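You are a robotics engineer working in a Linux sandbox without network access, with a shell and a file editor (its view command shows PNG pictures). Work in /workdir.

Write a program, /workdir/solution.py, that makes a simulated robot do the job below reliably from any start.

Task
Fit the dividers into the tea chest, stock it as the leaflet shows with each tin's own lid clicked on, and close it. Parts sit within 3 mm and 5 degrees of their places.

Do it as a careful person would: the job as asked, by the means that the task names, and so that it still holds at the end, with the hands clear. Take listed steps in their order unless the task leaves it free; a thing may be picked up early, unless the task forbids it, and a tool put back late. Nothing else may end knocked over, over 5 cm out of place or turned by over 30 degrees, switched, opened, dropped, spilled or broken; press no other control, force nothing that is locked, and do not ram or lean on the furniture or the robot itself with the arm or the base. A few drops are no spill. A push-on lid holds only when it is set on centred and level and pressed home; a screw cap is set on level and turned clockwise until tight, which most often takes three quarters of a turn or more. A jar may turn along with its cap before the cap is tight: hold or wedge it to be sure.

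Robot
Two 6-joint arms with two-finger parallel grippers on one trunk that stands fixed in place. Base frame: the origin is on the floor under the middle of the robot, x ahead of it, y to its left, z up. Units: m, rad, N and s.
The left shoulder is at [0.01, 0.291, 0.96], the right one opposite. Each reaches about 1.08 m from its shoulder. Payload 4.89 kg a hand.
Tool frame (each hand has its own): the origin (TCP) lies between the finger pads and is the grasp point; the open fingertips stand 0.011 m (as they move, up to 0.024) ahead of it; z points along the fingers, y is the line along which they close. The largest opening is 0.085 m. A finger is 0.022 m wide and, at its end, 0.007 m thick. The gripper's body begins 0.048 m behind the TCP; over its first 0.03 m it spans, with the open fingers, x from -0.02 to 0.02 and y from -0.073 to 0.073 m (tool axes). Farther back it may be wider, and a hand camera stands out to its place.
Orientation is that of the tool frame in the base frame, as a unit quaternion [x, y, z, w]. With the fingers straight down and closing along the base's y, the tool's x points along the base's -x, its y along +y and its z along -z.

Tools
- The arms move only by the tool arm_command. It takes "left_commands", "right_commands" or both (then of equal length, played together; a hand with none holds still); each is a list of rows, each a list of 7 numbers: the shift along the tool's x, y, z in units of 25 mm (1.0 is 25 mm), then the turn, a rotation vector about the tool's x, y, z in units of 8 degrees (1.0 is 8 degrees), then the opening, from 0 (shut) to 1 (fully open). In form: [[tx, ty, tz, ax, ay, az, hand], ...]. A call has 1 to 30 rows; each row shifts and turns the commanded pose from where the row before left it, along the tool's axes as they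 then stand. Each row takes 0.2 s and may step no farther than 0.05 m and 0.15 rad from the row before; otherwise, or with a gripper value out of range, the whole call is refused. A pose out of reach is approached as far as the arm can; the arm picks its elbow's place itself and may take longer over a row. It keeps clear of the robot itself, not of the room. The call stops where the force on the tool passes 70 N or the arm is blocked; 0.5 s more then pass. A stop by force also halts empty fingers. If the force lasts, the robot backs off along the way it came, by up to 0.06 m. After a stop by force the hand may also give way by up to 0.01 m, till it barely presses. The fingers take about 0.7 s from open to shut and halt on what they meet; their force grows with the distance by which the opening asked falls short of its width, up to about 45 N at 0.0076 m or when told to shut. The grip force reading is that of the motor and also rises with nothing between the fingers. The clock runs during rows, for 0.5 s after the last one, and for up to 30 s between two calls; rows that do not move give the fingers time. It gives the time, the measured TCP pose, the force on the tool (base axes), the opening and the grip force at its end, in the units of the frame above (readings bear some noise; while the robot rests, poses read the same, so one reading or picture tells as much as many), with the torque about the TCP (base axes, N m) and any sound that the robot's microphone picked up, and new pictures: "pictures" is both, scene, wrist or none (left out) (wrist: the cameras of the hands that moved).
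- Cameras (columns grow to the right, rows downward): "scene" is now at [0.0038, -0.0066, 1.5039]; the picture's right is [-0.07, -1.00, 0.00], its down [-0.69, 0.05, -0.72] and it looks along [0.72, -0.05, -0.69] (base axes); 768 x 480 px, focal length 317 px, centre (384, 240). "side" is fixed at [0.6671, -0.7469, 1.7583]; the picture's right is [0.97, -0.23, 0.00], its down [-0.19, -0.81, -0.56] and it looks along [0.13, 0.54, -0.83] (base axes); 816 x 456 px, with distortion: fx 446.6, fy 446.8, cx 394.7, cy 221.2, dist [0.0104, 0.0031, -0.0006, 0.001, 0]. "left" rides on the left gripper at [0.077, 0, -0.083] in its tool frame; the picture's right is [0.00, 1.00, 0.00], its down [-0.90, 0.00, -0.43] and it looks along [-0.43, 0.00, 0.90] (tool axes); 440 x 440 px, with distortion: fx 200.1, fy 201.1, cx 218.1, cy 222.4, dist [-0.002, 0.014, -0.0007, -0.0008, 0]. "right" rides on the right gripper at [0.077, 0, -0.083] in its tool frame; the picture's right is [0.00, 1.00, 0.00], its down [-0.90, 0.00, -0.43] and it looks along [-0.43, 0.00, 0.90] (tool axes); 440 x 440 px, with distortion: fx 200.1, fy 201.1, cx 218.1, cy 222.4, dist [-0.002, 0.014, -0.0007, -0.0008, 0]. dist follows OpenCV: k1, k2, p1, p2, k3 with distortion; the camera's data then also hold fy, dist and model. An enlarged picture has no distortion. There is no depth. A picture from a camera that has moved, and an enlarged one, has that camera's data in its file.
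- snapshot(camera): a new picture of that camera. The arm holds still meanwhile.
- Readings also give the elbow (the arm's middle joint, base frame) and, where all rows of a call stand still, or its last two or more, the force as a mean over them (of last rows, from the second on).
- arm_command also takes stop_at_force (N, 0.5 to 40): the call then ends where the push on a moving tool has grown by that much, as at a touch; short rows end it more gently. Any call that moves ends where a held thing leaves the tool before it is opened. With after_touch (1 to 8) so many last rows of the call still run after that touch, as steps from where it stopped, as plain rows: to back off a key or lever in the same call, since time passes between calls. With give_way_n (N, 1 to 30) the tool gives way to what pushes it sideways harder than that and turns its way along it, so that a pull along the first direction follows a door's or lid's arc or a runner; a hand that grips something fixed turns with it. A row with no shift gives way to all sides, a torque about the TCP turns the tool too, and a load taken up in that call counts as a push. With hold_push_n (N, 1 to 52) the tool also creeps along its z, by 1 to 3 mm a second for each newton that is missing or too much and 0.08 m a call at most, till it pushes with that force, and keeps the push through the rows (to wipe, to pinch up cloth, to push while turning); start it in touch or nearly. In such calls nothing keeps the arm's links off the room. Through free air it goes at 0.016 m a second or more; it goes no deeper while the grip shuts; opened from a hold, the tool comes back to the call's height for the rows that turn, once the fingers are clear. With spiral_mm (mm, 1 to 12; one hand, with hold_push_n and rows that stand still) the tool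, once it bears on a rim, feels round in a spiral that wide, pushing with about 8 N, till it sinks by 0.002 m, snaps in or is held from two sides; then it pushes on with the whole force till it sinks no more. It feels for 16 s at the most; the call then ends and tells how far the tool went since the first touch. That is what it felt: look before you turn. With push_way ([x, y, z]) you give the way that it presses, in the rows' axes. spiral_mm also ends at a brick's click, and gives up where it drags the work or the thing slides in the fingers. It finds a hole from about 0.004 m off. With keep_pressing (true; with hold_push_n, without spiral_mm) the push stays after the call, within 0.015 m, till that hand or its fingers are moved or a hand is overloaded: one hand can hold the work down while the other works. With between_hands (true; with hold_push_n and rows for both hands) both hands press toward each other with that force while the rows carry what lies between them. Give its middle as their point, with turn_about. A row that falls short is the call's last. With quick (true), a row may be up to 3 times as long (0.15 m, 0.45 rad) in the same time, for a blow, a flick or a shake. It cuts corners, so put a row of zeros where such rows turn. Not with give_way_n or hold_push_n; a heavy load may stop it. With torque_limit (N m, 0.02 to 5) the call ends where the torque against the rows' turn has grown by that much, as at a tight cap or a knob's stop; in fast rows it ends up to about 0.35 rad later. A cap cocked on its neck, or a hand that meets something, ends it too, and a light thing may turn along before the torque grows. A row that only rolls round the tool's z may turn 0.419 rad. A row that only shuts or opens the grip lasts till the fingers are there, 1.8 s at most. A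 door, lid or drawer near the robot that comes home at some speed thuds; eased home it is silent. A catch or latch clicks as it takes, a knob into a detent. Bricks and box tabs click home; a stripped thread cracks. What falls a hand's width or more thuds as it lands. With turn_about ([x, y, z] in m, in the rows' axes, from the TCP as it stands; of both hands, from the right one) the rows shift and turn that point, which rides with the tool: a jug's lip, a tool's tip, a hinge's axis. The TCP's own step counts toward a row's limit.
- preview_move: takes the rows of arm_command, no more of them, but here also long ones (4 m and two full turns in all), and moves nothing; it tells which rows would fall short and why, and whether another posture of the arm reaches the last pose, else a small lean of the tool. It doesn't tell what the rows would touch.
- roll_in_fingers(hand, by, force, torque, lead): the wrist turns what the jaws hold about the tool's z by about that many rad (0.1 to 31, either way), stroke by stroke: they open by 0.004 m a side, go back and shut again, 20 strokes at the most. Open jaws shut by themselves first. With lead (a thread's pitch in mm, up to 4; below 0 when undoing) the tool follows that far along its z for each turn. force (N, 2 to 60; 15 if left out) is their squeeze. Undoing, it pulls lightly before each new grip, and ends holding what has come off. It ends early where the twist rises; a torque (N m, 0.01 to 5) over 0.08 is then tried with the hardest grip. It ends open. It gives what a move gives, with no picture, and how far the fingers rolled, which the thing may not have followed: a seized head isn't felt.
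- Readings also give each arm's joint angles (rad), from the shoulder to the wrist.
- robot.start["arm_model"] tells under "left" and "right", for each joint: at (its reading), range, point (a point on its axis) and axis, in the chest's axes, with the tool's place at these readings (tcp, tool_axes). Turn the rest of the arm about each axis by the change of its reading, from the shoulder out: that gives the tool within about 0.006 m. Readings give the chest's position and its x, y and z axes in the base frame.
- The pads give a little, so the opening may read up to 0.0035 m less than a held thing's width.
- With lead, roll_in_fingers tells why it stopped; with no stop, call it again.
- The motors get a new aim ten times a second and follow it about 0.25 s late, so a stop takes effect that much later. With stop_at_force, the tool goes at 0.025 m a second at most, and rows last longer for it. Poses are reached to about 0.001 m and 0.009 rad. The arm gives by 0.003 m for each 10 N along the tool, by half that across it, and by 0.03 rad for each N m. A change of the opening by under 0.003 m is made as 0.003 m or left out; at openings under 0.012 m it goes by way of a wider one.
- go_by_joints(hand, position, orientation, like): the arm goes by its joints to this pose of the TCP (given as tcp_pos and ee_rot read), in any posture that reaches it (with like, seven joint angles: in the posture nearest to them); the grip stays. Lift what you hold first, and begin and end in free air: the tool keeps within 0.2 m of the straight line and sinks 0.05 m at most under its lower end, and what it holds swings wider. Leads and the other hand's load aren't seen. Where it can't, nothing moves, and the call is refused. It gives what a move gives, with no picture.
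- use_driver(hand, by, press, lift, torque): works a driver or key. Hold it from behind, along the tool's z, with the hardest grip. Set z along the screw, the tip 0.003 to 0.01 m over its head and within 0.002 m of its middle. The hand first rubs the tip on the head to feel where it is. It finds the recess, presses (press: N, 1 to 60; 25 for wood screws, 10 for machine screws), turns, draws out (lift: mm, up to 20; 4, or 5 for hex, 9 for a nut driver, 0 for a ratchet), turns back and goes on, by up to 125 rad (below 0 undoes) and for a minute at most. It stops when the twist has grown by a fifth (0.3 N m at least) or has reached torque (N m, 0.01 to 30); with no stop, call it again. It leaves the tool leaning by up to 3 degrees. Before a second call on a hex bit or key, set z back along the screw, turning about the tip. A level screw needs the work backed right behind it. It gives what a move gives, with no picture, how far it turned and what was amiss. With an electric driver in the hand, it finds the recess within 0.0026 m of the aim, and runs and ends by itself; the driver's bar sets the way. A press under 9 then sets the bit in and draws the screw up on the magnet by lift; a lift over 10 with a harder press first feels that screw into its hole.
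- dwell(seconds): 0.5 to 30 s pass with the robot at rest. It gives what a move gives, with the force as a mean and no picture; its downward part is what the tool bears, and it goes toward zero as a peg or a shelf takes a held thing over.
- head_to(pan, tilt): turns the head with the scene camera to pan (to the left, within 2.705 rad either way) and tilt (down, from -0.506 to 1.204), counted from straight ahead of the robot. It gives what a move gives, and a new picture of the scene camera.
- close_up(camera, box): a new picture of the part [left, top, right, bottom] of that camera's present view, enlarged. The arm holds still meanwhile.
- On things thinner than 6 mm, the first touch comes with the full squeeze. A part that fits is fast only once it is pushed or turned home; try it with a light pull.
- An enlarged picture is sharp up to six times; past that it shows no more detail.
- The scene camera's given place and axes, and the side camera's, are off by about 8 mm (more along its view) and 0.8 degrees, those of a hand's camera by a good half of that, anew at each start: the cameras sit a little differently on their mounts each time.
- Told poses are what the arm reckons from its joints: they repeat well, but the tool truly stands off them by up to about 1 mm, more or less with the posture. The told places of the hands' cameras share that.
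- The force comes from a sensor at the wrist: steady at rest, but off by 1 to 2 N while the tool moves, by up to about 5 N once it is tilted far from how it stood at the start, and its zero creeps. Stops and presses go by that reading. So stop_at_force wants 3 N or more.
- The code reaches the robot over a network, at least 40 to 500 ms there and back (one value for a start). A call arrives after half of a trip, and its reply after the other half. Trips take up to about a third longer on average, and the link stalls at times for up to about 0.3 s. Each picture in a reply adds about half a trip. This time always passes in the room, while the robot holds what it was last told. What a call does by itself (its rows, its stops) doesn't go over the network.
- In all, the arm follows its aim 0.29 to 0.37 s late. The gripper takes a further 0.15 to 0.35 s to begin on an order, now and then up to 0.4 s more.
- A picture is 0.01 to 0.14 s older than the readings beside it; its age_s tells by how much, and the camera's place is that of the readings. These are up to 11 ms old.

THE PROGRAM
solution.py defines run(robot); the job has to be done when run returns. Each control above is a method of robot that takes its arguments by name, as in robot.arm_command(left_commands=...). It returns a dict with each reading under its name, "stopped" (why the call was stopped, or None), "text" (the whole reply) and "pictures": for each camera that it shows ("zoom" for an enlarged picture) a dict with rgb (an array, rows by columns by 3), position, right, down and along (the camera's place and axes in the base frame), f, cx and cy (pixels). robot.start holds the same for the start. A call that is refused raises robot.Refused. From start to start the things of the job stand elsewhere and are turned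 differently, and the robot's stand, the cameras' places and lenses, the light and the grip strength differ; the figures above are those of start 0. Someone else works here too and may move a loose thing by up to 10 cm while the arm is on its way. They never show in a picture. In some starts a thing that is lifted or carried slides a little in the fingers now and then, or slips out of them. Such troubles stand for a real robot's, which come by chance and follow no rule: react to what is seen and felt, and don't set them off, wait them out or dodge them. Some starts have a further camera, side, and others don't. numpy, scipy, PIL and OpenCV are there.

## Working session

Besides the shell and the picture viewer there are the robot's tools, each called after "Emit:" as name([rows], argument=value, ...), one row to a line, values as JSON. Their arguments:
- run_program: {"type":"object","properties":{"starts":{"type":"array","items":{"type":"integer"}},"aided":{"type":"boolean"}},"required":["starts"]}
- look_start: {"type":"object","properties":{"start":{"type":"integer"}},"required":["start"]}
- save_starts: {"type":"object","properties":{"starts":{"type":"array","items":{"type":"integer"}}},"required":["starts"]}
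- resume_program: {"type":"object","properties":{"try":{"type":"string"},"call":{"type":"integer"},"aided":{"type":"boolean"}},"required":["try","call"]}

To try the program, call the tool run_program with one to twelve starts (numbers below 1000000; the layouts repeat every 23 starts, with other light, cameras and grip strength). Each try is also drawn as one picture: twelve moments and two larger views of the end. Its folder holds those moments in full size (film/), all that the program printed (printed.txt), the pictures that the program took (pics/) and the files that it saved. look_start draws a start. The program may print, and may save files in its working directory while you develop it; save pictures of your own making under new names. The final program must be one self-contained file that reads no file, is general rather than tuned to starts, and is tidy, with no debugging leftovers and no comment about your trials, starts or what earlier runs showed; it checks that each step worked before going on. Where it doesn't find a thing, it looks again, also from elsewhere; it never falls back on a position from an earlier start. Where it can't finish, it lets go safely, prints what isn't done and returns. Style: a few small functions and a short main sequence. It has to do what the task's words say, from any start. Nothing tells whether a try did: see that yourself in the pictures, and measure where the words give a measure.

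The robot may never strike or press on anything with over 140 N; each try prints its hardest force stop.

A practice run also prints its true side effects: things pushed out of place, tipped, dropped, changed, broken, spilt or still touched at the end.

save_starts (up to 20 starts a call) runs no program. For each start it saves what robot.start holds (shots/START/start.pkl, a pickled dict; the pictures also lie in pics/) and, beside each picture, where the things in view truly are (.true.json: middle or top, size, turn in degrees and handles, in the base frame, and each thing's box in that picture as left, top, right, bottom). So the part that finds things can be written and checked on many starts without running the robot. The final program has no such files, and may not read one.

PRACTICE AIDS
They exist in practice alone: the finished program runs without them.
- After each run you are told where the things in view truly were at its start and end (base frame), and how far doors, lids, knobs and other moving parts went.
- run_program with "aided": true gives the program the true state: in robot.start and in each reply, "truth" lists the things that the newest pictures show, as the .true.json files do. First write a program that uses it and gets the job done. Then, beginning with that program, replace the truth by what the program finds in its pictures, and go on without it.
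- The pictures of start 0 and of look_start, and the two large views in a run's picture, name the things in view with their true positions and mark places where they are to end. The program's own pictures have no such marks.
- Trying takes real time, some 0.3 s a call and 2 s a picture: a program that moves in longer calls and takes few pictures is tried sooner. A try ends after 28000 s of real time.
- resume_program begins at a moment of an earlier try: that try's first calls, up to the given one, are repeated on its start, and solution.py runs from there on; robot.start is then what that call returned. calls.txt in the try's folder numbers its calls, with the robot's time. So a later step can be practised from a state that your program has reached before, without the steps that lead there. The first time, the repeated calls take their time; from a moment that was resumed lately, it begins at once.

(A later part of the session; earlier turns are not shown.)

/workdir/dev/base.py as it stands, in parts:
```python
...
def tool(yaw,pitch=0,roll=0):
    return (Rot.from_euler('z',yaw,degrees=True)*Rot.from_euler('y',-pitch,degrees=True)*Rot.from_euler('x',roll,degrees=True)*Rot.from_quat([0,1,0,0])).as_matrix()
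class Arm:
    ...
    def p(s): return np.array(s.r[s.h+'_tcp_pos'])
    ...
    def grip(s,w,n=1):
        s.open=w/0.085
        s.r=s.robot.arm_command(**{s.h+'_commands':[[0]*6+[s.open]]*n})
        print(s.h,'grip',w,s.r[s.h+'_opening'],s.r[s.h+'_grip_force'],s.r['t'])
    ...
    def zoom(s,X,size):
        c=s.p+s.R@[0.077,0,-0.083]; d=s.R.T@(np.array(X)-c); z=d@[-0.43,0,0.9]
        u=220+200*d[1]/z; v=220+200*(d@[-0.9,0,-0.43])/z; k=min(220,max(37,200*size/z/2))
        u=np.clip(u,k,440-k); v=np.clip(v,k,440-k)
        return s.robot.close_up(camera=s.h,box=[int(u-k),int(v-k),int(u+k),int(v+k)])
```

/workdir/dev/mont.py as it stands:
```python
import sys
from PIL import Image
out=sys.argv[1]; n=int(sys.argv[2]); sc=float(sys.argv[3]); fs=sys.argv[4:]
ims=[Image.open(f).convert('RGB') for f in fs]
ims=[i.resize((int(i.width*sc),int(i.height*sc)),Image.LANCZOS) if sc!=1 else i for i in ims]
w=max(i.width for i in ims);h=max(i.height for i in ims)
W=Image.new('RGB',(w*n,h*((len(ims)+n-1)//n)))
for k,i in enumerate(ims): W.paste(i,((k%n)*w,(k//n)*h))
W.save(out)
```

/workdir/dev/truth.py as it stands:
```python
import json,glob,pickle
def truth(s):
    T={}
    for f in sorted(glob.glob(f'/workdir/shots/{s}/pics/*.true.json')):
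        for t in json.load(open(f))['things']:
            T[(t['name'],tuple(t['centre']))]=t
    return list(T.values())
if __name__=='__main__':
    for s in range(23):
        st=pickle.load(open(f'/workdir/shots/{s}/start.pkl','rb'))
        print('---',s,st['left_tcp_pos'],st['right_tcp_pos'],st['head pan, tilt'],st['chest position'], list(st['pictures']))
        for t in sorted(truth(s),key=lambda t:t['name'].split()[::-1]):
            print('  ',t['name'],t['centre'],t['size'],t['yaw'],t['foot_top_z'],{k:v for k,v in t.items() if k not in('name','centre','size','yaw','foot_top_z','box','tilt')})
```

Emit:
run_program(starts=[7,8,9,10,11,12,13,14], aided=true)

```text
start 7: the program ran to its end; ended at 111 s after 60 calls; force stops 0; side effects: none; picture: runs/008_start7/film.png
truly, at the start (base frame, m): tea chest middle [0.723, 0.16, 0.777], turned 10.0 degrees; long divider middle [0.73, 0.485, 0.768], turned -83.0 degrees; short divider middle [0.628, 0.473, 0.768], turned -83.0 degrees; short divider middle [0.662, 0.477, 0.768], turned -83.0 degrees; short divider middle [0.696, 0.481, 0.768], turned -83.0 degrees; red tea tin middle [0.951, -0.211, 0.768], turned 89.0 degrees; green tea tin middle [0.852, -0.042, 0.768], turned -128.0 degrees; blue tea tin middle [0.648, -0.227, 0.768], turned 149.0 degrees; yellow tea tin middle [0.795, -0.143, 0.768], turned -69.0 degrees; teal tea bag carton middle [0.726, 0.014, 0.77], turned 26.0 degrees; white tea bag carton middle [0.684, -0.069, 0.77], turned -60.0 degrees; purple tea bag carton middle [0.731, -0.303, 0.77], turned -8.0 degrees; orange tea bag carton middle [0.979, -0.093, 0.77], turned -35.0 degrees; tea chest lid middle [0.876, 0.444, 0.757], turned -91.0 degrees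; red tin lid middle [0.964, -0.304, 0.745], turned 15.0 degrees; green tin lid middle [0.904, 0.253, 0.745], turned 80.0 degrees
truly, at the end (base frame, m): tea chest middle [0.723, 0.16, 0.777], turned 10.0 degrees; long divider middle [0.73, 0.485, 0.768], turned -83.0 degrees; short divider middle [0.628, 0.473, 0.768], turned -83.0 degrees; short divider middle [0.662, 0.477, 0.768], turned -83.0 degrees; short divider middle [0.696, 0.481, 0.768], turned -83.0 degrees; red tea tin middle [0.951, -0.211, 0.768], turned 89.0 degrees; green tea tin middle [0.852, -0.042, 0.768], turned -128.0 degrees; blue tea tin middle [0.648, -0.227, 0.768], turned 149.0 degrees; yellow tea tin middle [0.794, -0.143, 0.768], turned -69.0 degrees; teal tea bag carton middle [0.726, 0.014, 0.77], turned 26.0 degrees; white tea bag carton middle [0.684, -0.069, 0.77], turned -60.0 degrees; purple tea bag carton middle [0.73, -0.302, 0.77], turned -8.0 degrees; orange tea bag carton middle [0.979, -0.093, 0.77], turned -35.0 degrees; tea chest lid middle [0.876, 0.444, 0.757], turned -91.0 degrees; red tin lid middle [0.964, -0.304, 0.745], turned 15.0 degrees; green tin lid middle [0.904, 0.253, 0.745], turned 80.0 degrees
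purple tea bag carton open 0.0477 34.9 t 8.9
   t 11.2 inhand ([1.0, 0.0, 28.0], 0, -8.0) 0.0477 
   t 15.3 inhand ([1.0, -0.0, 27.0], 0, -8.0) 0.0477 
   t 19.4 inhand ([1.0, 0.0, 27.0], 0, -8.0) 0.0477 
blue tea tin open 0.0453 34.2 t 36.3
   t 38.6 inhand ([-1.0, -0.0, 24.0], 0, 149.0) 0.0453 
   t 42.5 inhand ([-0.0, -0.0, 24.0], 0, 149.0) 0.0453 
   t 46.6 inhand ([-1.0, -0.0, 24.0], 0, 149.0) 0.0453 
yellow tea tin open 0.0459 34.2 t 64.1
   t 66.4 inhand ([1.0, -0.0, 25.0], 0, -69.0) 0.0459 
   t 70.5 inhand ([1.0, -0.0, 25.0], 0, -69.0) 0.0459 
   t 74.7 inhand ([1.0, 0.0, 24.0], 0, -69.0) 0.0459 
white tea bag carton open 0.0471 33.6 t 92.2
   t 94.5 inhand ([-0.0, -0.0, 27.0], 0, -60.0) 0.0471 
   t 98.6 inhand ([0.0, 0.0, 26.0], 0, -60.0) 0.0471 
   t 102.5 inhand ([0.0, -0.0, 26.0], 0, -60.0) 0.0471

start 8: the program ran to its end; ended at 80 s after 56 calls; force stops 0; side effects: wc carton white broken; picture: runs/008_start8/film.png
truly, at the start (base frame, m): tea chest middle [0.824, 0.111, 0.777], turned -93.0 degrees; long divider middle [0.723, 0.406, 0.768], turned -90.0 degrees; short divider middle [0.621, 0.405, 0.768], turned -90.0 degrees; short divider middle [0.655, 0.406, 0.768], turned -90.0 degrees; short divider middle [0.689, 0.406, 0.768], turned -90.0 degrees; red tea tin middle [0.955, -0.152, 0.768], turned -14.0 degrees; green tea tin middle [0.771, -0.382, 0.768], turned -112.0 degrees; blue tea tin middle [0.642, -0.163, 0.768], turned -112.0 degrees; yellow tea tin middle [0.675, -0.283, 0.768], turned -102.0 degrees; teal tea bag carton middle [0.684, 0.147, 0.77], turned 8.0 degrees; white tea bag carton middle [0.669, -0.405, 0.77], turned -133.0 degrees; purple tea bag carton middle [0.953, -0.243, 0.77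], turned -13.0 degrees; orange tea bag carton middle [0.852, -0.157, 0.77], turned -67.0 degrees; tea chest lid middle [0.887, 0.432, 0.757], turned -178.0 degrees; red tin lid middle [0.768, -0.181, 0.745], turned 70.0 degrees; green tin lid middle [0.7, 0.004, 0.745], turned 73.0 degrees
truly, at the end (base frame, m): tea chest middle [0.824, 0.111, 0.777], turned -93.0 degrees; long divider middle [0.723, 0.406, 0.768], turned -90.0 degrees; short divider middle [0.621, 0.405, 0.768], turned -90.0 degrees; short divider middle [0.655, 0.406, 0.768], turned -90.0 degrees; short divider middle [0.689, 0.406, 0.768], turned -90.0 degrees; red tea tin middle [0.955, -0.152, 0.768], turned -14.0 degrees; green tea tin middle [0.771, -0.381, 0.768], turned -112.0 degrees; blue tea tin middle [0.641, -0.163, 0.768], turned -113.0 degrees; yellow tea tin middle [0.709, -0.173, 0.763], turned -97.0 degrees; teal tea bag carton middle [0.684, 0.147, 0.77], turned 8.0 degrees; white tea bag carton middle [0.67, -0.405, 0.77], turned -133.0 degrees; purple tea bag carton middle [0.953, -0.243, 0.77], turned -13.0 degrees; orange tea bag carton middle [0.852, -0.157, 0.77], turned -67.0 degrees; tea chest lid middle [0.887, 0.432, 0.757], turned -178.0 degrees; red tin lid middle [0.768, -0.18, 0.745], turned 71.0 degrees; green tin lid middle [0.7, 0.004, 0.745], turned 73.0 degrees
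white tea bag carton open 0.0449 32.0 t 7.6
   t 9.5 inhand ([-1.0, 1.0, 26.0], 0, -133.0) 0.0449 
   t 12.8 inhand ([-0.0, 1.0, 27.0], 0, -133.0) 0.0449 
   t 16.0 inhand ([-1.0, 1.0, 27.0], 0, -133.0) 0.0449 
green tea tin open 0.0461 34.7 t 29.3
   t 31.2 inhand ([0.0, 1.0, 25.0], 0, -112.0) 0.0461 
   t 34.5 inhand ([0.0, 1.0, 24.0], 0, -112.0) 0.0461 
   t 37.6 inhand ([0.0, 1.0, 24.0], 0, -112.0) 0.0461 
yellow tea tin open 0.0452 34.7 t 51.3
   t 53.2 inhand ([0.0, 0.0, 24.0], 0, -102.0) 0.0452 
   t 55.5 inhand ([-34.0, -46.0, 119.0], 90, -97.0) 0.0068 stopped in row 8 (right hand): the held thing left the tool;
[]
red tin lid open 0.0512 34.6 t 65.5
   t 67.4 inhand ([0.0, 1.0, 19.0], 0, 70.0) 0.0512 
   t 70.7 inhand ([0.0, 1.0, 19.0], 0, 70.0) 0.0512 
   t 73.9 inhand ([1.0, 1.0, 19.0], 1, 70.0) 0.0512

start 9: the program ran to its end; ended at 85 s after 60 calls; force stops 0; side effects: wc carton purple broken; picture: runs/008_start9/film.png
truly, at the start (base frame, m): tea chest middle [0.887, 0.079, 0.777], turned -91.0 degrees; long divider middle [0.785, 0.365, 0.768], turned -89.0 degrees; short divider middle [0.683, 0.363, 0.768], turned -89.0 degrees; short divider middle [0.717, 0.363, 0.768], turned -89.0 degrees; short divider middle [0.751, 0.364, 0.768], turned -89.0 degrees; red tea tin middle [0.842, -0.158, 0.768], turned 105.0 degrees; green tea tin middle [0.735, 0.074, 0.768], turned 132.0 degrees; blue tea tin middle [0.972, -0.398, 0.768], turned 56.0 degrees; yellow tea tin middle [0.767, -0.387, 0.768], turned -90.0 degrees; teal tea bag carton middle [0.676, -0.056, 0.77], turned 162.0 degrees; white tea bag carton middle [1.032, -0.129, 0.77], turned 156.0 degrees; purple tea bag carton middle [0.731, -0.245, 0.77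], turned -88.0 degrees; orange tea bag carton middle [0.718, -0.474, 0.77], turned 132.0 degrees; tea chest lid middle [1.008, 0.424, 0.757], turned -176.0 degrees; red tin lid middle [0.937, -0.285, 0.745], turned 165.0 degrees; green tin lid middle [1.034, -0.237, 0.745], turned 45.0 degrees
truly, at the end (base frame, m): tea chest middle [0.887, 0.079, 0.777], turned -91.0 degrees; long divider middle [0.785, 0.365, 0.768], turned -89.0 degrees; short divider middle [0.683, 0.363, 0.768], turned -89.0 degrees; short divider middle [0.717, 0.363, 0.768], turned -89.0 degrees; short divider middle [0.751, 0.364, 0.768], turned -89.0 degrees; red tea tin middle [0.842, -0.157, 0.768], turned 105.0 degrees; green tea tin middle [0.735, 0.074, 0.768], turned 132.0 degrees; blue tea tin middle [0.972, -0.398, 0.768], turned 56.0 degrees; yellow tea tin middle [0.765, -0.386, 0.768], turned -90.0 degrees; teal tea bag carton middle [0.676, -0.056, 0.77], turned 162.0 degrees; white tea bag carton middle [1.032, -0.129, 0.77], turned 156.0 degrees; purple tea bag carton middle [0.731, -0.245, 0.77], turned -88.0 degrees; orange tea bag carton middle [0.717, -0.473, 0.77], turned 132.0 degrees; tea chest lid middle [1.008, 0.424, 0.757], turned -176.0 degrees; red tin lid middle [0.937, -0.285, 0.745], turned 165.0 degrees; green tin lid middle [1.034, -0.237, 0.745], turned 45.0 degrees
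orange tea bag carton open 0.0456 35.5 t 7.8
   t 9.7 inhand ([0.0, 1.0, 27.0], 0, 132.0) 0.0456 
   t 12.7 inhand ([-0.0, 0.0, 28.0], 0, 132.0) 0.0449 
   t 15.7 inhand ([0.0, 0.0, 28.0], 0, 132.0) 0.0449 
yellow tea tin open 0.046 39.1 t 28.8
   t 30.6 inhand ([0.0, 0.0, 24.0], 0, -90.0) 0.046 
   t 33.8 inhand ([0.0, 0.0, 25.0], 0, -90.0) 0.046 
   t 37.0 inhand ([1.0, 0.0, 25.0], 0, -90.0) 0.046 
purple tea bag carton open 0.0436 35.0 t 49.9
   t 51.8 inhand ([-0.0, -0.0, 28.0], 0, -88.0) 0.0432 
   t 54.8 inhand ([-0.0, 0.0, 28.0], 0, -88.0) 0.0432 
   t 57.8 inhand ([-0.0, 0.0, 27.0], 0, -88.0) 0.0432 
red tea tin open 0.0456 38.7 t 70.8
   t 72.7 inhand ([1.0, 1.0, 25.0], 0, 105.0) 0.0456 
   t 75.9 inhand ([0.0, 0.0, 25.0], 0, 105.0) 0.0456 
   t 79.1 inhand ([1.0, 1.0, 25.0], 0, 105.0) 0.0456

start 10: the program ran to its end; ended at 91 s after 60 calls; force stops 0; side effects: wc carton orange broken; picture: runs/008_start10/film.png
truly, at the start (base frame, m): tea chest middle [0.851, 0.101, 0.777], turned -104.0 degrees; long divider middle [0.725, 0.413, 0.768], turned -99.0 degrees; short divider middle [0.624, 0.429, 0.768], turned -99.0 degrees; short divider middle [0.658, 0.423, 0.768], turned -99.0 degrees; short divider middle [0.691, 0.418, 0.768], turned -99.0 degrees; red tea tin middle [1.081, -0.267, 0.768], turned -118.0 degrees; green tea tin middle [0.619, -0.29, 0.768], turned -90.0 degrees; blue tea tin middle [0.664, -0.188, 0.768], turned 110.0 degrees; yellow tea tin middle [0.68, -0.369, 0.768], turned -95.0 degrees; teal tea bag carton middle [0.797, -0.121, 0.77], turned -68.0 degrees; white tea bag carton middle [0.666, 0.121, 0.77], turned -33.0 degrees; purple tea bag carton middle [0.782, -0.414, 0.77], turned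 -69.0 degrees; orange tea bag carton middle [0.86, -0.348, 0.77], turned 16.0 degrees; tea chest lid middle [1.02, 0.383, 0.757], turned -4.0 degrees; red tin lid middle [0.988, -0.333, 0.745], turned -120.0 degrees; green tin lid middle [0.709, -0.006, 0.745], turned -14.0 degrees
truly, at the end (base frame, m): tea chest middle [0.851, 0.101, 0.777], turned -104.0 degrees; long divider middle [0.725, 0.413, 0.768], turned -99.0 degrees; short divider middle [0.624, 0.429, 0.768], turned -99.0 degrees; short divider middle [0.658, 0.423, 0.768], turned -99.0 degrees; short divider middle [0.691, 0.418, 0.768], turned -99.0 degrees; red tea tin middle [1.081, -0.267, 0.768], turned -118.0 degrees; green tea tin middle [0.618, -0.29, 0.768], turned -91.0 degrees; blue tea tin middle [0.664, -0.188, 0.768], turned 110.0 degrees; yellow tea tin middle [0.681, -0.369, 0.768], turned -95.0 degrees; teal tea bag carton middle [0.797, -0.121, 0.77], turned -68.0 degrees; white tea bag carton middle [0.666, 0.121, 0.77], turned -33.0 degrees; purple tea bag carton middle [0.782, -0.414, 0.77], turned -69.0 degrees; orange tea bag carton middle [0.86, -0.349, 0.77], turned 16.0 degrees; tea chest lid middle [1.02, 0.383, 0.757], turned -4.0 degrees; red tin lid middle [0.988, -0.333, 0.745], turned -120.0 degrees; green tin lid middle [0.709, -0.006, 0.745], turned -14.0 degrees
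purple tea bag carton open 0.0464 37.7 t 7.9
   t 9.8 inhand ([-1.0, -0.0, 27.0], 0, -69.0) 0.0464 
   t 13.2 inhand ([-0.0, -0.0, 27.0], 0, -69.0) 0.0464 
   t 16.6 inhand ([-1.0, -0.0, 27.0], 0, -69.0) 0.0464 
yellow tea tin open 0.0456 39.7 t 30.4
   t 32.4 inhand ([0.0, 0.0, 24.0], 0, -95.0) 0.0456 
   t 35.7 inhand ([-0.0, 0.0, 24.0], 0, -95.0) 0.0456 
   t 38.9 inhand ([-0.0, 0.0, 25.0], 0, -95.0) 0.0456 
orange tea bag carton open 0.0417 36.2 t 52.8
   t 54.8 inhand ([0.0, 0.0, 28.0], 1, 16.0) 0.0417 
   t 58.1 inhand ([0.0, -0.0, 28.0], 1, 16.0) 0.0417 
   t 61.5 inhand ([-0.0, 0.0, 28.0], 1, 16.0) 0.0417 
green tea tin open 0.046 41.0 t 76.3
   t 78.3 inhand ([0.0, -1.0, 25.0], 0, -91.0) 0.046 
   t 81.4 inhand ([1.0, -0.0, 25.0], 0, -91.0) 0.046 
   t 84.6 inhand ([1.0, -0.0, 24.0], 0, -91.0) 0.046

start 11: the program ran to its end; ended at 89 s after 60 calls; force stops 0; side effects: wc carton orange broken; picture: runs/008_start11/film.png
truly, at the start (base frame, m): tea chest middle [0.744, 0.073, 0.777], turned -152.0 degrees; long divider middle [0.732, 0.32, 0.768], turned -76.0 degrees; short divider middle [0.633, 0.297, 0.768], turned -76.0 degrees; short divider middle [0.666, 0.304, 0.768], turned -76.0 degrees; short divider middle [0.699, 0.312, 0.768], turned -76.0 degrees; red tea tin middle [0.856, -0.134, 0.768], turned 100.0 degrees; green tea tin middle [0.954, -0.422, 0.768], turned 1.0 degrees; blue tea tin middle [0.74, -0.14, 0.768], turned -91.0 degrees; yellow tea tin middle [0.795, -0.333, 0.768], turned -12.0 degrees; teal tea bag carton middle [0.644, -0.121, 0.77], turned 60.0 degrees; white tea bag carton middle [0.7, -0.276, 0.77], turned -21.0 degrees; purple tea bag carton middle [0.673, -0.36, 0.77], turned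 -37.0 degrees; orange tea bag carton middle [0.67, -0.453, 0.77], turned 20.0 degrees; tea chest lid middle [0.851, 0.396, 0.757], turned -89.0 degrees; red tin lid middle [0.823, -0.248, 0.745], turned 105.0 degrees; green tin lid middle [0.936, 0.064, 0.745], turned 80.0 degrees
truly, at the end (base frame, m): tea chest middle [0.744, 0.073, 0.777], turned -152.0 degrees; long divider middle [0.732, 0.32, 0.768], turned -76.0 degrees; short divider middle [0.633, 0.297, 0.768], turned -76.0 degrees; short divider middle [0.666, 0.304, 0.768], turned -76.0 degrees; short divider middle [0.699, 0.312, 0.768], turned -76.0 degrees; red tea tin middle [0.856, -0.134, 0.768], turned 100.0 degrees; green tea tin middle [0.954, -0.422, 0.768], turned 1.0 degrees; blue tea tin middle [0.74, -0.14, 0.768], turned -91.0 degrees; yellow tea tin middle [0.795, -0.333, 0.768], turned -12.0 degrees; teal tea bag carton middle [0.644, -0.121, 0.77], turned 60.0 degrees; white tea bag carton middle [0.7, -0.275, 0.77], turned -21.0 degrees; purple tea bag carton middle [0.674, -0.359, 0.77], turned -37.0 degrees; orange tea bag carton middle [0.67, -0.453, 0.77], turned 20.0 degrees; tea chest lid middle [0.851, 0.396, 0.757], turned -89.0 degrees; red tin lid middle [0.823, -0.248, 0.745], turned 105.0 degrees; green tin lid middle [0.936, 0.064, 0.745], turned 80.0 degrees
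orange tea bag carton open 0.0444 30.6 t 7.9
   t 9.9 inhand ([0.0, -0.0, 27.0], 1, 20.0) 0.0444 
   t 13.0 inhand ([-0.0, -0.0, 26.0], 1, 20.0) 0.0444 
   t 16.3 inhand ([0.0, 0.0, 26.0], 1, 20.0) 0.0444 
purple tea bag carton open 0.0475 33.3 t 30.3
   t 32.2 inhand ([-1.0, 0.0, 28.0], 0, -37.0) 0.0475 
   t 35.5 inhand ([-0.0, -0.0, 27.0], 1, -37.0) 0.0475 
   t 38.8 inhand ([1.0, 0.0, 27.0], 0, -37.0) 0.0475 
yellow tea tin open 0.0451 33.3 t 52.3
   t 54.2 inhand ([1.0, -0.0, 25.0], 0, -12.0) 0.0451 
   t 57.3 inhand ([1.0, -0.0, 24.0], 0, -12.0) 0.0451 
   t 60.6 inhand ([1.0, 0.0, 24.0], 0, -12.0) 0.0451 
white tea bag carton open 0.0468 31.3 t 73.9
   t 75.9 inhand ([0.0, -0.0, 26.0], 0, -21.0) 0.0468 
   t 79.2 inhand ([-0.0, -0.0, 26.0], 0, -21.0) 0.0468 
   t 82.5 inhand ([-0.0, 0.0, 26.0], 0, -21.0) 0.0468

start 12: the program ran to its end; ended at 101 s after 60 calls; force stops 0; side effects: wc carton purple broken; picture: runs/008_start12/film.png
truly, at the start (base frame, m): tea chest middle [0.743, 0.104, 0.777], turned -179.0 degrees; long divider middle [0.758, 0.35, 0.768], turned -97.0 degrees; short divider middle [0.657, 0.363, 0.768], turned -97.0 degrees; short divider middle [0.69, 0.359, 0.768], turned -97.0 degrees; short divider middle [0.724, 0.354, 0.768], turned -97.0 degrees; red tea tin middle [0.7, 0.244, 0.768], turned -89.0 degrees; green tea tin middle [0.63, -0.376, 0.768], turned 109.0 degrees; blue tea tin middle [0.75, -0.027, 0.768], turned 58.0 degrees; yellow tea tin middle [0.892, -0.346, 0.768], turned -81.0 degrees; teal tea bag carton middle [0.671, -0.155, 0.77], turned -144.0 degrees; white tea bag carton middle [0.633, -0.29, 0.77], turned -172.0 degrees; purple tea bag carton middle [0.728, -0.349,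 0.77], turned -73.0 degrees; orange tea bag carton middle [0.855, -0.414, 0.77], turned -93.0 degrees; tea chest lid middle [0.878, 0.412, 0.757], turned -92.0 degrees; red tin lid middle [0.872, -0.075, 0.745], turned -134.0 degrees; green tin lid middle [0.967, -0.263, 0.745], turned -93.0 degrees
truly, at the end (base frame, m): tea chest middle [0.743, 0.104, 0.777], turned -179.0 degrees; long divider middle [0.758, 0.35, 0.768], turned -97.0 degrees; short divider middle [0.657, 0.363, 0.768], turned -97.0 degrees; short divider middle [0.69, 0.359, 0.768], turned -97.0 degrees; short divider middle [0.724, 0.354, 0.768], turned -97.0 degrees; red tea tin middle [0.7, 0.244, 0.768], turned -89.0 degrees; green tea tin middle [0.63, -0.376, 0.768], turned 109.0 degrees; blue tea tin middle [0.75, -0.027, 0.768], turned 58.0 degrees; yellow tea tin middle [0.891, -0.345, 0.768], turned -81.0 degrees; teal tea bag carton middle [0.671, -0.155, 0.77], turned -144.0 degrees; white tea bag carton middle [0.633, -0.29, 0.77], turned -172.0 degrees; purple tea bag carton middle [0.728, -0.349, 0.77], turned -73.0 degrees; orange tea bag carton middle [0.855, -0.415, 0.77], turned -93.0 degrees; tea chest lid middle [0.878, 0.412, 0.757], turned -92.0 degrees; red tin lid middle [0.872, -0.075, 0.745], turned -134.0 degrees; green tin lid middle [0.967, -0.263, 0.745], turned -93.0 degrees
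orange tea bag carton open 0.0448 34.3 t 9.2
   t 11.3 inhand ([0.0, -0.0, 27.0], 0, -93.0) 0.0448 
   t 15.1 inhand ([0.0, 0.0, 27.0], 0, -93.0) 0.0448 
   t 18.9 inhand ([-0.0, -0.0, 27.0], 0, -93.0) 0.0448 
green tea tin open 0.0461 37.0 t 34.9
   t 37.0 inhand ([-0.0, -0.0, 24.0], 0, 109.0) 0.0461 
   t 40.5 inhand ([0.0, 0.0, 25.0], 0, 109.0) 0.0461 
   t 44.1 inhand ([-1.0, -0.0, 25.0], 0, 109.0) 0.0461 
purple tea bag carton open 0.0442 33.0 t 59.3
   t 61.4 inhand ([1.0, -0.0, 27.0], 0, -73.0) 0.0442 
   t 65.0 inhand ([0.0, -1.0, 27.0], 0, -73.0) 0.0442 
   t 68.7 inhand ([0.0, 0.0, 26.0], 0, -73.0) 0.0442 
yellow tea tin open 0.0451 36.9 t 84.5
   t 86.6 inhand ([0.0, 0.0, 25.0], 0, -81.0) 0.0451 
   t 90.4 inhand ([0.0, 0.0, 25.0], 0, -81.0) 0.0451 
   t 93.9 inhand ([1.0, 0.0, 25.0], 0, -81.0) 0.0451

start 13: the program ran to its end; ended at 61 s after 38 calls; force stops 0; side effects: none; picture: runs/008_start13/film.png
truly, at the start (base frame, m): tea chest middle [0.801, 0.043, 0.777], turned -93.0 degrees; long divider middle [0.758, 0.38, 0.768], turned -94.0 degrees; short divider middle [0.656, 0.387, 0.768], turned -94.0 degrees; short divider middle [0.69, 0.384, 0.768], turned -94.0 degrees; short divider middle [0.724, 0.382, 0.768], turned -94.0 degrees; red tea tin middle [0.976, -0.168, 0.768], turned 57.0 degrees; green tea tin middle [0.733, -0.137, 0.768], turned -129.0 degrees; blue tea tin middle [0.635, -0.137, 0.768], turned -20.0 degrees; yellow tea tin middle [0.872, -0.234, 0.768], turned 61.0 degrees; teal tea bag carton middle [0.659, 0.159, 0.77], turned -62.0 degrees; white tea bag carton middle [0.663, -0.048, 0.77], turned 162.0 degrees; purple tea bag carton middle [0.962, -0.273, 0.77], turned -59.0 degrees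; orange tea bag carton middle [0.655, -0.304, 0.77], turned -82.0 degrees; tea chest lid middle [0.894, 0.331, 0.757], turned -90.0 degrees; red tin lid middle [0.989, -0.457, 0.745], turned -33.0 degrees; green tin lid middle [0.873, -0.151, 0.745], turned -128.0 degrees
truly, at the end (base frame, m): tea chest middle [0.789, 0.046, 0.777], turned -98.0 degrees; long divider middle [0.758, 0.38, 0.768], turned -94.0 degrees; short divider middle [0.656, 0.387, 0.768], turned -94.0 degrees; short divider middle [0.69, 0.384, 0.768], turned -94.0 degrees; short divider middle [0.724, 0.382, 0.768], turned -94.0 degrees; red tea tin middle [0.976, -0.168, 0.768], turned 57.0 degrees; green tea tin middle [0.732, -0.137, 0.768], turned -124.0 degrees; blue tea tin middle [0.635, -0.137, 0.768], turned -20.0 degrees; yellow tea tin middle [0.872, -0.252, 0.768], turned 56.0 degrees; teal tea bag carton middle [0.659, 0.159, 0.77], turned -62.0 degrees; white tea bag carton middle [0.663, -0.048, 0.77], turned 162.0 degrees; purple tea bag carton middle [0.962, -0.273, 0.77], turned -59.0 degrees; orange tea bag carton middle [0.655, -0.304, 0.77], turned -82.0 degrees; tea chest lid middle [0.894, 0.331, 0.757], turned -90.0 degrees; red tin lid middle [0.989, -0.457, 0.745], turned -33.0 degrees; green tin lid middle [0.938, -0.11, 0.745], turned -128.0 degrees
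orange tea bag carton open 0.048 23.1 t 8.1
   t 10.2 inhand ([-0.0, -0.0, 26.0], 0, -82.0) 0.048 
   t 13.9 inhand ([-0.0, -1.0, 27.0], 0, -82.0) 0.048 
   t 17.4 inhand ([0.0, -1.0, 27.0], 0, -82.0) 0.048 
yellow tea tin open 0.0456 23.9 t 33.5
   t 35.4 inhand ([-0.0, -1.0, 115.0], 0, 56.0) 0.0296 stopped in row 6 (right hand): the held thing left the tool;
[]
green tin lid open 0.0 17.9 t 46.5
green tea tin open 0.0456 23.9 t 55.3
   t 57.5 inhand ([1.0, -0.0, 114.0], 0, -124.0) 0.0348 stopped in row 6 (right hand): the held thing left the tool;
[]

start 14: the program ran to its end; ended at 102 s after 60 calls; force stops 0; side effects: wc carton purple broken; picture: runs/008_start14/film.png
truly, at the start (base frame, m): tea chest middle [0.858, 0.15, 0.777], turned -86.0 degrees; long divider middle [0.79, 0.409, 0.768], turned -125.0 degrees; short divider middle [0.706, 0.467, 0.768], turned -125.0 degrees; short divider middle [0.734, 0.448, 0.768], turned -125.0 degrees; short divider middle [0.762, 0.428, 0.768], turned -125.0 degrees; red tea tin middle [0.898, -0.23, 0.768], turned 170.0 degrees; green tea tin middle [1.027, 0.14, 0.768], turned -108.0 degrees; blue tea tin middle [0.966, -0.331, 0.768], turned 81.0 degrees; yellow tea tin middle [0.665, -0.372, 0.768], turned -171.0 degrees; teal tea bag carton middle [0.686, -0.039, 0.77], turned 142.0 degrees; white tea bag carton middle [0.728, 0.072, 0.77], turned 79.0 degrees; purple tea bag carton middle [0.709, -0.22, 0.77], turned 7.0 degrees; orange tea bag carton middle [0.953, -0.132, 0.77], turned 56.0 degrees; tea chest lid middle [0.965, 0.501, 0.757], turned -88.0 degrees; red tin lid middle [0.785, -0.301, 0.745], turned -99.0 degrees; green tin lid middle [1.043, -0.041,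 0.745], turned 123.0 degrees
truly, at the end (base frame, m): tea chest middle [0.858, 0.15, 0.777], turned -86.0 degrees; long divider middle [0.79, 0.409, 0.768], turned -125.0 degrees; short divider middle [0.706, 0.467, 0.768], turned -125.0 degrees; short divider middle [0.734, 0.448, 0.768], turned -125.0 degrees; short divider middle [0.762, 0.428, 0.768], turned -125.0 degrees; red tea tin middle [0.898, -0.23, 0.768], turned 170.0 degrees; green tea tin middle [1.027, 0.14, 0.768], turned -108.0 degrees; blue tea tin middle [0.966, -0.331, 0.768], turned 81.0 degrees; yellow tea tin middle [0.665, -0.372, 0.768], turned -169.0 degrees; teal tea bag carton middle [0.686, -0.039, 0.77], turned 142.0 degrees; white tea bag carton middle [0.728, 0.072, 0.77], turned 79.0 degrees; purple tea bag carton middle [0.708, -0.22, 0.77], turned 7.0 degrees; orange tea bag carton middle [0.953, -0.132, 0.77], turned 56.0 degrees; tea chest lid middle [0.965, 0.501, 0.757], turned -88.0 degrees; red tin lid middle [0.785, -0.301, 0.745], turned -99.0 degrees; green tin lid middle [1.043, -0.041, 0.745], turned 123.0 degrees
yellow tea tin open 0.0452 43.9 t 9.2
   t 11.3 inhand ([-0.0, -0.0, 25.0], 0, -171.0) 0.0452 
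   t 14.9 inhand ([-0.0, 0.0, 31.0], 0, -169.0) 0.0452 
   t 18.4 inhand ([-0.0, 0.0, 31.0], 0, -169.0) 0.0452 
red tin lid open 0.0512 44.6 t 34.0
   t 36.2 inhand ([-0.0, 0.0, 20.0], 0, -99.0) 0.0512 
   t 40.0 inhand ([-0.0, 0.0, 20.0], 0, -99.0) 0.0512 
   t 43.7 inhand ([0.0, 0.0, 20.0], 0, -99.0) 0.0512 
red tea tin open 0.0452 43.9 t 59.6
   t 61.7 inhand ([0.0, 0.0, 25.0], 0, 170.0) 0.0452 
   t 65.2 inhand ([-0.0, -0.0, 24.0], 0, 170.0) 0.0452 
   t 68.5 inhand ([0.0, 0.0, 24.0], 0, 170.0) 0.0452 
purple tea bag carton open 0.0428 41.1 t 84.6
   t 86.7 inhand ([1.0, -1.0, 27.0], 0, 7.0) 0.0428 
   t 90.5 inhand ([0.0, 0.0, 28.0], 0, 7.0) 0.0428 
   t 94.2 inhand ([0.0, -0.0, 27.0], 1, 7.0) 0.0428
```

```bash
cd /workdir; ls -l --time-style=full-iso runs/008_start7/solution.py runs/008_start*/film.png | awk '{print $7,$9}'
cat > dev/t2.py <<'E'
import sys; sys.path.insert(0,'/workdir/dev')
from geo import *
from truth import truth
import matplotlib
E
python3 -c "import matplotlib; print(matplotlib.__version__)"; python3 -c "import skimage" ; python3 -c "import numba"
```

```text
00:00:00.000000000 runs/008_start10/film.png
00:00:00.000000000 runs/008_start11/film.png
00:00:00.000000000 runs/008_start12/film.png
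00:00:00.000000000 runs/008_start13/film.png
00:00:00.000000000 runs/008_start14/film.png
00:00:00.000000000 runs/008_start7/film.png
21:08:06.707833801 runs/008_start7/solution.py
00:00:00.000000000 runs/008_start8/film.png
00:00:00.000000000 runs/008_start9/film.pngTraceback (most recent call last):
  File "<string>", line 1, in <module>
    import matplotlib; print(matplotlib.__version__)
    ^^^^^^^^^^^^^^^^^
ModuleNotFoundError: No module named 'matplotlib'
Traceback (most recent call last):
  File "<string>", line 1, in <module>
    import skimage
ModuleNotFoundError: No module named 'skimage'
Traceback (most recent call last):
  File "<string>", line 1, in <module>
    import numba
ModuleNotFoundError: No module named 'numba'
```

```bash
cd /workdir; cat dev/base.py | sed "s/^        print(s.h,'t'.*$/        pass/; s/^        print(s.h,'grip'.*$/        pass/" > solution.py; cat >> solution.py <<'E'
def tip(w): return 0.011+np.sqrt(0.0575**2-(w/2-0.0056)**2)-0.044
def run(robot):
    A=Arm(robot,'right')
    def find(name):
        r=robot.snapshot(camera='right')
        t=next((t for t in r['truth'] if t['name']==name),None)
        return t and (t['centre'],t['tilt'])
    def go(p,R=None,**k):
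        A.go(p,R,**k)
        if not k: A.go(p,R,hold=2)
    def centre(c,w,z):
        for yaw in (90,0):
            A.grip(w+0.012); go([*c,0.87],tool(yaw)); go([*c,z+tip(w)]); A.grip(0,2); A.grip(w+0.012); go([*c,0.87])
    tin=np.array([0.619,-0.29]); lid=np.array([0.709,-0.006])
    centre(tin,0.046,0.785)
    for h in (0.015,0.026,0.04,0.08):
        go([*tin,0.784+tip(0.046)]); A.grip(0,2); go([*tin,0.784+h+tip(0.046)]); A.grip(0.053,2); go([*tin,0.90]); print('tin drop',h,find('green tea tin')); A.zoom([*tin,0.796],0.07); A.grip(0.06)
    centre(tin,0.046,0.785)
    centre(lid,0.052,0.743)
    go([*lid,0.745+tip(0.052)]); A.grip(0,2); go([*lid,0.87])
    for dz,e in ((-0.003,0),(0.002,0.001),(0.008,0.001),(0.002,0.002),(0.002,0.003)):
        go([tin[0]+e,tin[1],0.87]); go([tin[0]+e,tin[1],0.796+dz+0.005+tip(0.052)],step=0.002,stop_at_force=4)
        print('set',dz,e,'lid bottom',A.p[2]-tip(0.052)-0.005,A.r['right_wrist_force'],(A.r['stopped'] or '')[:30])
        A.grip(0.058,2); go([*tin,0.87]); t=find('green tin lid'); print('   rests',t,find('green tea tin')); A.zoom([*tin,0.8],0.07)
        A.grip(0.064); go([*tin,t[0][2]-0.0005+tip(0.052)]); A.grip(0,2); go([*tin,0.87])
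    go([tin[0],tin[1],0.796+0.005+tip(0.052)]); A.grip(0.058,2); go([*tin,0.87]); A.grip(0,2)
    go([*tin,0.81+0.0243])
    for f in (3,6,10,15,20,30):
        A.go([*tin,0.79+0.0243],step=0.001,stop_at_force=f,hold=0)
        print(f,'tip',round(A.p[2]-0.0243,4),A.r['right_wrist_force'],A.r['text'].split('\n')[-1] if f>3 else A.r['text'], [k for k in A.r if 'sound' in k or 'hear' in k])
        A.go([*tin,0.808+0.0243])
    go([*tin,0.87]); A.grip(0.085); print(find('green tin lid')); A.zoom([*tin,0.8],0.07)
E
```

```text
(no output)
```

Emit:
run_program(starts=[10], aided=true)

```text
start 10: the program ran to its end; ended at 336 s after 203 calls; force stops 1, the hardest at 77 N; side effects: wc tin green on the floor; picture: runs/009_start10/film.png
truly, at the start (base frame, m): tea chest middle [0.851, 0.101, 0.777], turned -104.0 degrees; long divider middle [0.725, 0.413, 0.768], turned -99.0 degrees; short divider middle [0.624, 0.429, 0.768], turned -99.0 degrees; short divider middle [0.658, 0.423, 0.768], turned -99.0 degrees; short divider middle [0.691, 0.418, 0.768], turned -99.0 degrees; red tea tin middle [1.081, -0.267, 0.768], turned -118.0 degrees; green tea tin middle [0.619, -0.29, 0.768], turned -90.0 degrees; blue tea tin middle [0.664, -0.188, 0.768], turned 110.0 degrees; yellow tea tin middle [0.68, -0.369, 0.768], turned -95.0 degrees; teal tea bag carton middle [0.797, -0.121, 0.77], turned -68.0 degrees; white tea bag carton middle [0.666, 0.121, 0.77], turned -33.0 degrees; purple tea bag carton middle [0.782, -0.414, 0.77], turned -69.0 degrees; orange tea bag carton middle [0.86, -0.348, 0.77], turned 16.0 degrees; tea chest lid middle [1.02, 0.383, 0.757], turned -4.0 degrees; red tin lid middle [0.988, -0.333, 0.745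], turned -120.0 degrees; green tin lid middle [0.709, -0.006, 0.745], turned -14.0 degrees
truly, at the end (base frame, m): tea chest middle [0.859, 0.103, 0.777], turned -102.0 degrees; long divider middle [0.725, 0.413, 0.768], turned -99.0 degrees; short divider middle [0.624, 0.429, 0.768], turned -99.0 degrees; short divider middle [0.658, 0.423, 0.768], turned -99.0 degrees; short divider middle [0.691, 0.418, 0.768], turned -99.0 degrees; red tea tin middle [1.081, -0.267, 0.768], turned -118.0 degrees; green tea tin middle [-0.2, -0.382, 0.023], turned -83.0 degrees; blue tea tin middle [0.664, -0.188, 0.768], turned 110.0 degrees; yellow tea tin middle [0.68, -0.369, 0.768], turned -95.0 degrees; teal tea bag carton middle [0.797, -0.121, 0.77], turned -68.0 degrees; white tea bag carton middle [0.666, 0.121, 0.77], turned -33.0 degrees; purple tea bag carton middle [0.782, -0.414, 0.77], turned -69.0 degrees; orange tea bag carton middle [0.86, -0.348, 0.77], turned 16.0 degrees; tea chest lid middle [1.02, 0.383, 0.757], turned -4.0 degrees; red tin lid middle [0.988, -0.333, 0.745], turned -120.0 degrees; green tin lid middle [0.62, -0.31, 0.745], turned -14.0 degrees
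tin drop 0.015 ([0.62, -0.291, 0.768], 0)
tin drop 0.026 ([0.618, -0.29, 0.768], 0)
tin drop 0.04 ([0.619, -0.293, 0.768], 0)
tin drop 0.08 ([0.621, -0.259, 0.768], 0)
set -0.003 0 lid bottom 0.7961404427101562 [0.7, -0.1, 1.0] stopped in row 26 (right hand)
   rests ([0.624, -0.343, 0.745], 180) ([0.619, -0.255, 0.768], 0)
set 0.002 0.001 lid bottom 0.7994404427101562 [0.0, 0.1, 0.1] 
   rests ([0.626, -0.342, 0.745], 180) ([0.618, -0.289, 0.768], 0)
set 0.008 0.001 lid bottom 0.8044404427101562 [0.8, 0.0, 0.0] 
   rests ([0.619, -0.336, 0.745], 180) ([-0.2, -0.382, 0.023], 90)
set 0.002 0.002 lid bottom 0.7966404427101562 [0.6, 0.1, 0.0] 
   rests ([0.624, -0.316, 0.745], 180) ([-0.2, -0.382, 0.023], 90)
set 0.002 0.003 lid bottom 0.7987404427101562 [0.4, -0.6, 0.6] 
   rests ([0.619, -0.306, 0.745], 180) ([-0.2, -0.382, 0.023], 90)
3 tip 0.7897 [0.2, 0.1, -0.1] t: 301.5
left_tcp_pos: [0.5431, 0.1366, 1.0494]
left_ee_rot: [0.0, 1.0, 0.0, 0.0]
left_wrist_force: [-0.2, -0.4, -0.2]
left_wrist_torque: [0.06, -0.03, 0.01]
left_opening: 0.085
left_grip_force: 0.0
left_joint angles: [0.29, 0.147, 0.0, 1.653, 1.799, 1.571, 0.288]
left_elbow: [0.1169, 0.3959, 1.3799]
right_tcp_pos: [0.6195, -0.2902, 0.814]
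right_ee_rot: [-0.004, 1.0, -0.003, -0.001]
right_wrist_force: [0.2, 0.1, -0.1]
right_wrist_torque: [0.01, 0.02, 0.01]
right_opening: 0.0
right_grip_force: 29.3
right_joint angles: [-0.005, 0.463, 0.0, 1.922, 2.382, 1.576, -0.012]
right_elbow: [0.2489, -0.4139, 1.3411]
right joints allow a turn about the tool's z of: [2.967, -2.967]
chest position: [0.0001, -0.0001, 0.9601]
chest axes: [[1.0, 0.0, 0.0], [0.0, 1.0, 0.0], [0.0, 0.0, 1.0]]
head pan, tilt: [0.049, 0.771]
stops so far: 1, the hardest at 77 N []
6 tip 0.7896 [0.4, 0.0, -0.5] stops so far: 1, the hardest at 77 N []
10 tip 0.7897 [0.4, -0.3, 0.2] stops so far: 1, the hardest at 77 N []
15 tip 0.7889 [0.3, 0.2, 0.0] stops so far: 1, the hardest at 77 N []
20 tip 0.7885 [1.1, -0.1, 0.0] stops so far: 1, the hardest at 77 N []
30 tip 0.7898 [0.5, -0.2, 0.2] stops so far: 1, the hardest at 77 N []
([0.62, -0.31, 0.745], 180)
```

```bash
cd /workdir; sed -i 's/for h in (0.015,0.026,0.04,0.08):/for h in (0.01,0.02,0.02,0.026):/; s/A.r\[.text.\].split(.\\n.)\[-1\] if f>3 else A.r\[.text.\], \[k for k in A.r if .sound. in k or .hear. in k\])/[l for l in A.r["text"].split("\\n") if not l.startswith(("left","right","chest","head","t:"))], {k:v for k,v in A.r.items() if not k.startswith(("left","right","chest","head","t","pic","stopped"))})/' solution.py; tail -5 solution.py
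```

```text
    for f in (3,6,10,15,20,30):
        A.go([*tin,0.79+0.0243],step=0.001,stop_at_force=f,hold=0)
        print(f,'tip',round(A.p[2]-0.0243,4),A.r['right_wrist_force'],[l for l in A.r["text"].split("\n") if not l.startswith(("left","right","chest","head","t:"))], {k:v for k,v in A.r.items() if not k.startswith(("left","right","chest","head","t","pic","stopped"))})
        A.go([*tin,0.808+0.0243])
    go([*tin,0.87]); A.grip(0.085); print(find('green tin lid')); A.zoom([*tin,0.8],0.07)
```

Emit:
run_program(starts=[10], aided=true)

```text
start 10: the program ran to its end; ended at 317 s after 203 calls; force stops 2, the hardest at 70 N; side effects: none; picture: runs/010_start10/film.png
truly, at the start (base frame, m): tea chest middle [0.851, 0.101, 0.777], turned -104.0 degrees; long divider middle [0.725, 0.413, 0.768], turned -99.0 degrees; short divider middle [0.624, 0.429, 0.768], turned -99.0 degrees; short divider middle [0.658, 0.423, 0.768], turned -99.0 degrees; short divider middle [0.691, 0.418, 0.768], turned -99.0 degrees; red tea tin middle [1.081, -0.267, 0.768], turned -118.0 degrees; green tea tin middle [0.619, -0.29, 0.768], turned -90.0 degrees; blue tea tin middle [0.664, -0.188, 0.768], turned 110.0 degrees; yellow tea tin middle [0.68, -0.369, 0.768], turned -95.0 degrees; teal tea bag carton middle [0.797, -0.121, 0.77], turned -68.0 degrees; white tea bag carton middle [0.666, 0.121, 0.77], turned -33.0 degrees; purple tea bag carton middle [0.782, -0.414, 0.77], turned -69.0 degrees; orange tea bag carton middle [0.86, -0.348, 0.77], turned 16.0 degrees; tea chest lid middle [1.02, 0.383, 0.757], turned -4.0 degrees; red tin lid middle [0.988, -0.333, 0.745], turned -120.0 degrees; green tin lid middle [0.709, -0.006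, 0.745], turned -14.0 degrees
truly, at the end (base frame, m): tea chest middle [0.862, 0.102, 0.777], turned -101.0 degrees; long divider middle [0.725, 0.413, 0.768], turned -99.0 degrees; short divider middle [0.624, 0.429, 0.768], turned -99.0 degrees; short divider middle [0.658, 0.423, 0.768], turned -99.0 degrees; short divider middle [0.691, 0.418, 0.768], turned -99.0 degrees; red tea tin middle [1.081, -0.267, 0.768], turned -118.0 degrees; green tea tin middle [0.622, -0.29, 0.768], turned -91.0 degrees; blue tea tin middle [0.664, -0.188, 0.768], turned 110.0 degrees; yellow tea tin middle [0.68, -0.369, 0.768], turned -95.0 degrees; teal tea bag carton middle [0.797, -0.121, 0.77], turned -68.0 degrees; white tea bag carton middle [0.666, 0.121, 0.77], turned -33.0 degrees; purple tea bag carton middle [0.782, -0.414, 0.77], turned -69.0 degrees; orange tea bag carton middle [0.86, -0.348, 0.77], turned 16.0 degrees; tea chest lid middle [1.02, 0.383, 0.757], turned -4.0 degrees; red tin lid middle [0.988, -0.333, 0.745], turned -120.0 degrees; green tin lid middle [0.622, -0.29, 0.795], turned -15.0 degrees
tin drop 0.01 ([0.619, -0.288, 0.768], 0)
tin drop 0.02 ([0.618, -0.289, 0.768], 0)
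tin drop 0.02 ([0.617, -0.29, 0.768], 0)
tin drop 0.026 ([0.617, -0.29, 0.768], 0)
set -0.003 0 lid bottom 0.7951404427101562 [0.0, 0.0, 0.4] stopped in row 27 (right hand)
   rests ([0.62, -0.29, 0.795], 0) ([0.62, -0.29, 0.768], 0)
set 0.002 0.001 lid bottom 0.7992404427101562 [0.5, 0.3, -0.1] 
   rests ([0.62, -0.29, 0.795], 0) ([0.62, -0.29, 0.768], 0)
set 0.008 0.001 lid bottom 0.8051404427101562 [0.3, 0.1, 0.4] 
   rests ([0.62, -0.29, 0.795], 0) ([0.62, -0.29, 0.768], 0)
set 0.002 0.002 lid bottom 0.7979404427101562 [1.0, -0.2, 0.1] 
   rests ([0.62, -0.29, 0.795], 0) ([0.62, -0.29, 0.768], 0)
set 0.002 0.003 lid bottom 0.7984404427101562 [0.8, 0.2, -0.2] 
   rests ([0.62, -0.29, 0.795], 0) ([0.62, -0.29, 0.768], 0)
3 tip 0.7998 [0.4, 0.3, 0.8] ['stops so far: 2, the hardest at 70 N', "stopped in row 13 (right hand): the force on the tool changed by as much as was asked; the commanded pose now lies on the row's line, as far along as the tool got"] {'stops so far': '2, the hardest at 70 N'}
6 tip 0.8 [0.2, 0.1, 0.6] ['stops so far: 2, the hardest at 70 N', "stopped in row 13 (right hand): the force on the tool changed by as much as was asked; the commanded pose now lies on the row's line, as far along as the tool got"] {'stops so far': '2, the hardest at 70 N'}
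10 tip 0.7998 [0.5, -0.2, 1.2] ['stops so far: 2, the hardest at 70 N', "stopped in row 14 (right hand): the force on the tool changed by as much as was asked; the commanded pose now lies on the row's line, as far along as the tool got"] {'stops so far': '2, the hardest at 70 N'}
15 tip 0.7999 [0.5, 0.4, 2.0] ['stops so far: 2, the hardest at 70 N', "stopped in row 16 (right hand): the force on the tool changed by as much as was asked; the commanded pose now lies on the row's line, as far along as the tool got"] {'stops so far': '2, the hardest at 70 N'}
20 tip 0.7998 [0.2, -0.4, 2.4] ['stops so far: 2, the hardest at 70 N', "stopped in row 18 (right hand): the force on the tool changed by as much as was asked; the commanded pose now lies on the row's line, as far along as the tool got"] {'stops so far': '2, the hardest at 70 N'}
30 tip 0.7993 [-5.0, -0.8, 23.8] ['stops so far: 2, the hardest at 70 N'] {'stops so far': '2, the hardest at 70 N'}
([0.622, -0.29, 0.795], 0)
```

```bash
cd /workdir; python3 dev/mont.py dev/m.png 5 0.7 $(ls runs/010_start10/pics/*zoom.png); grep -v "arm_command$" runs/010_start10/calls.txt | grep -v "snapshot$\|close_up$" | head
```

```text
(no output)
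```

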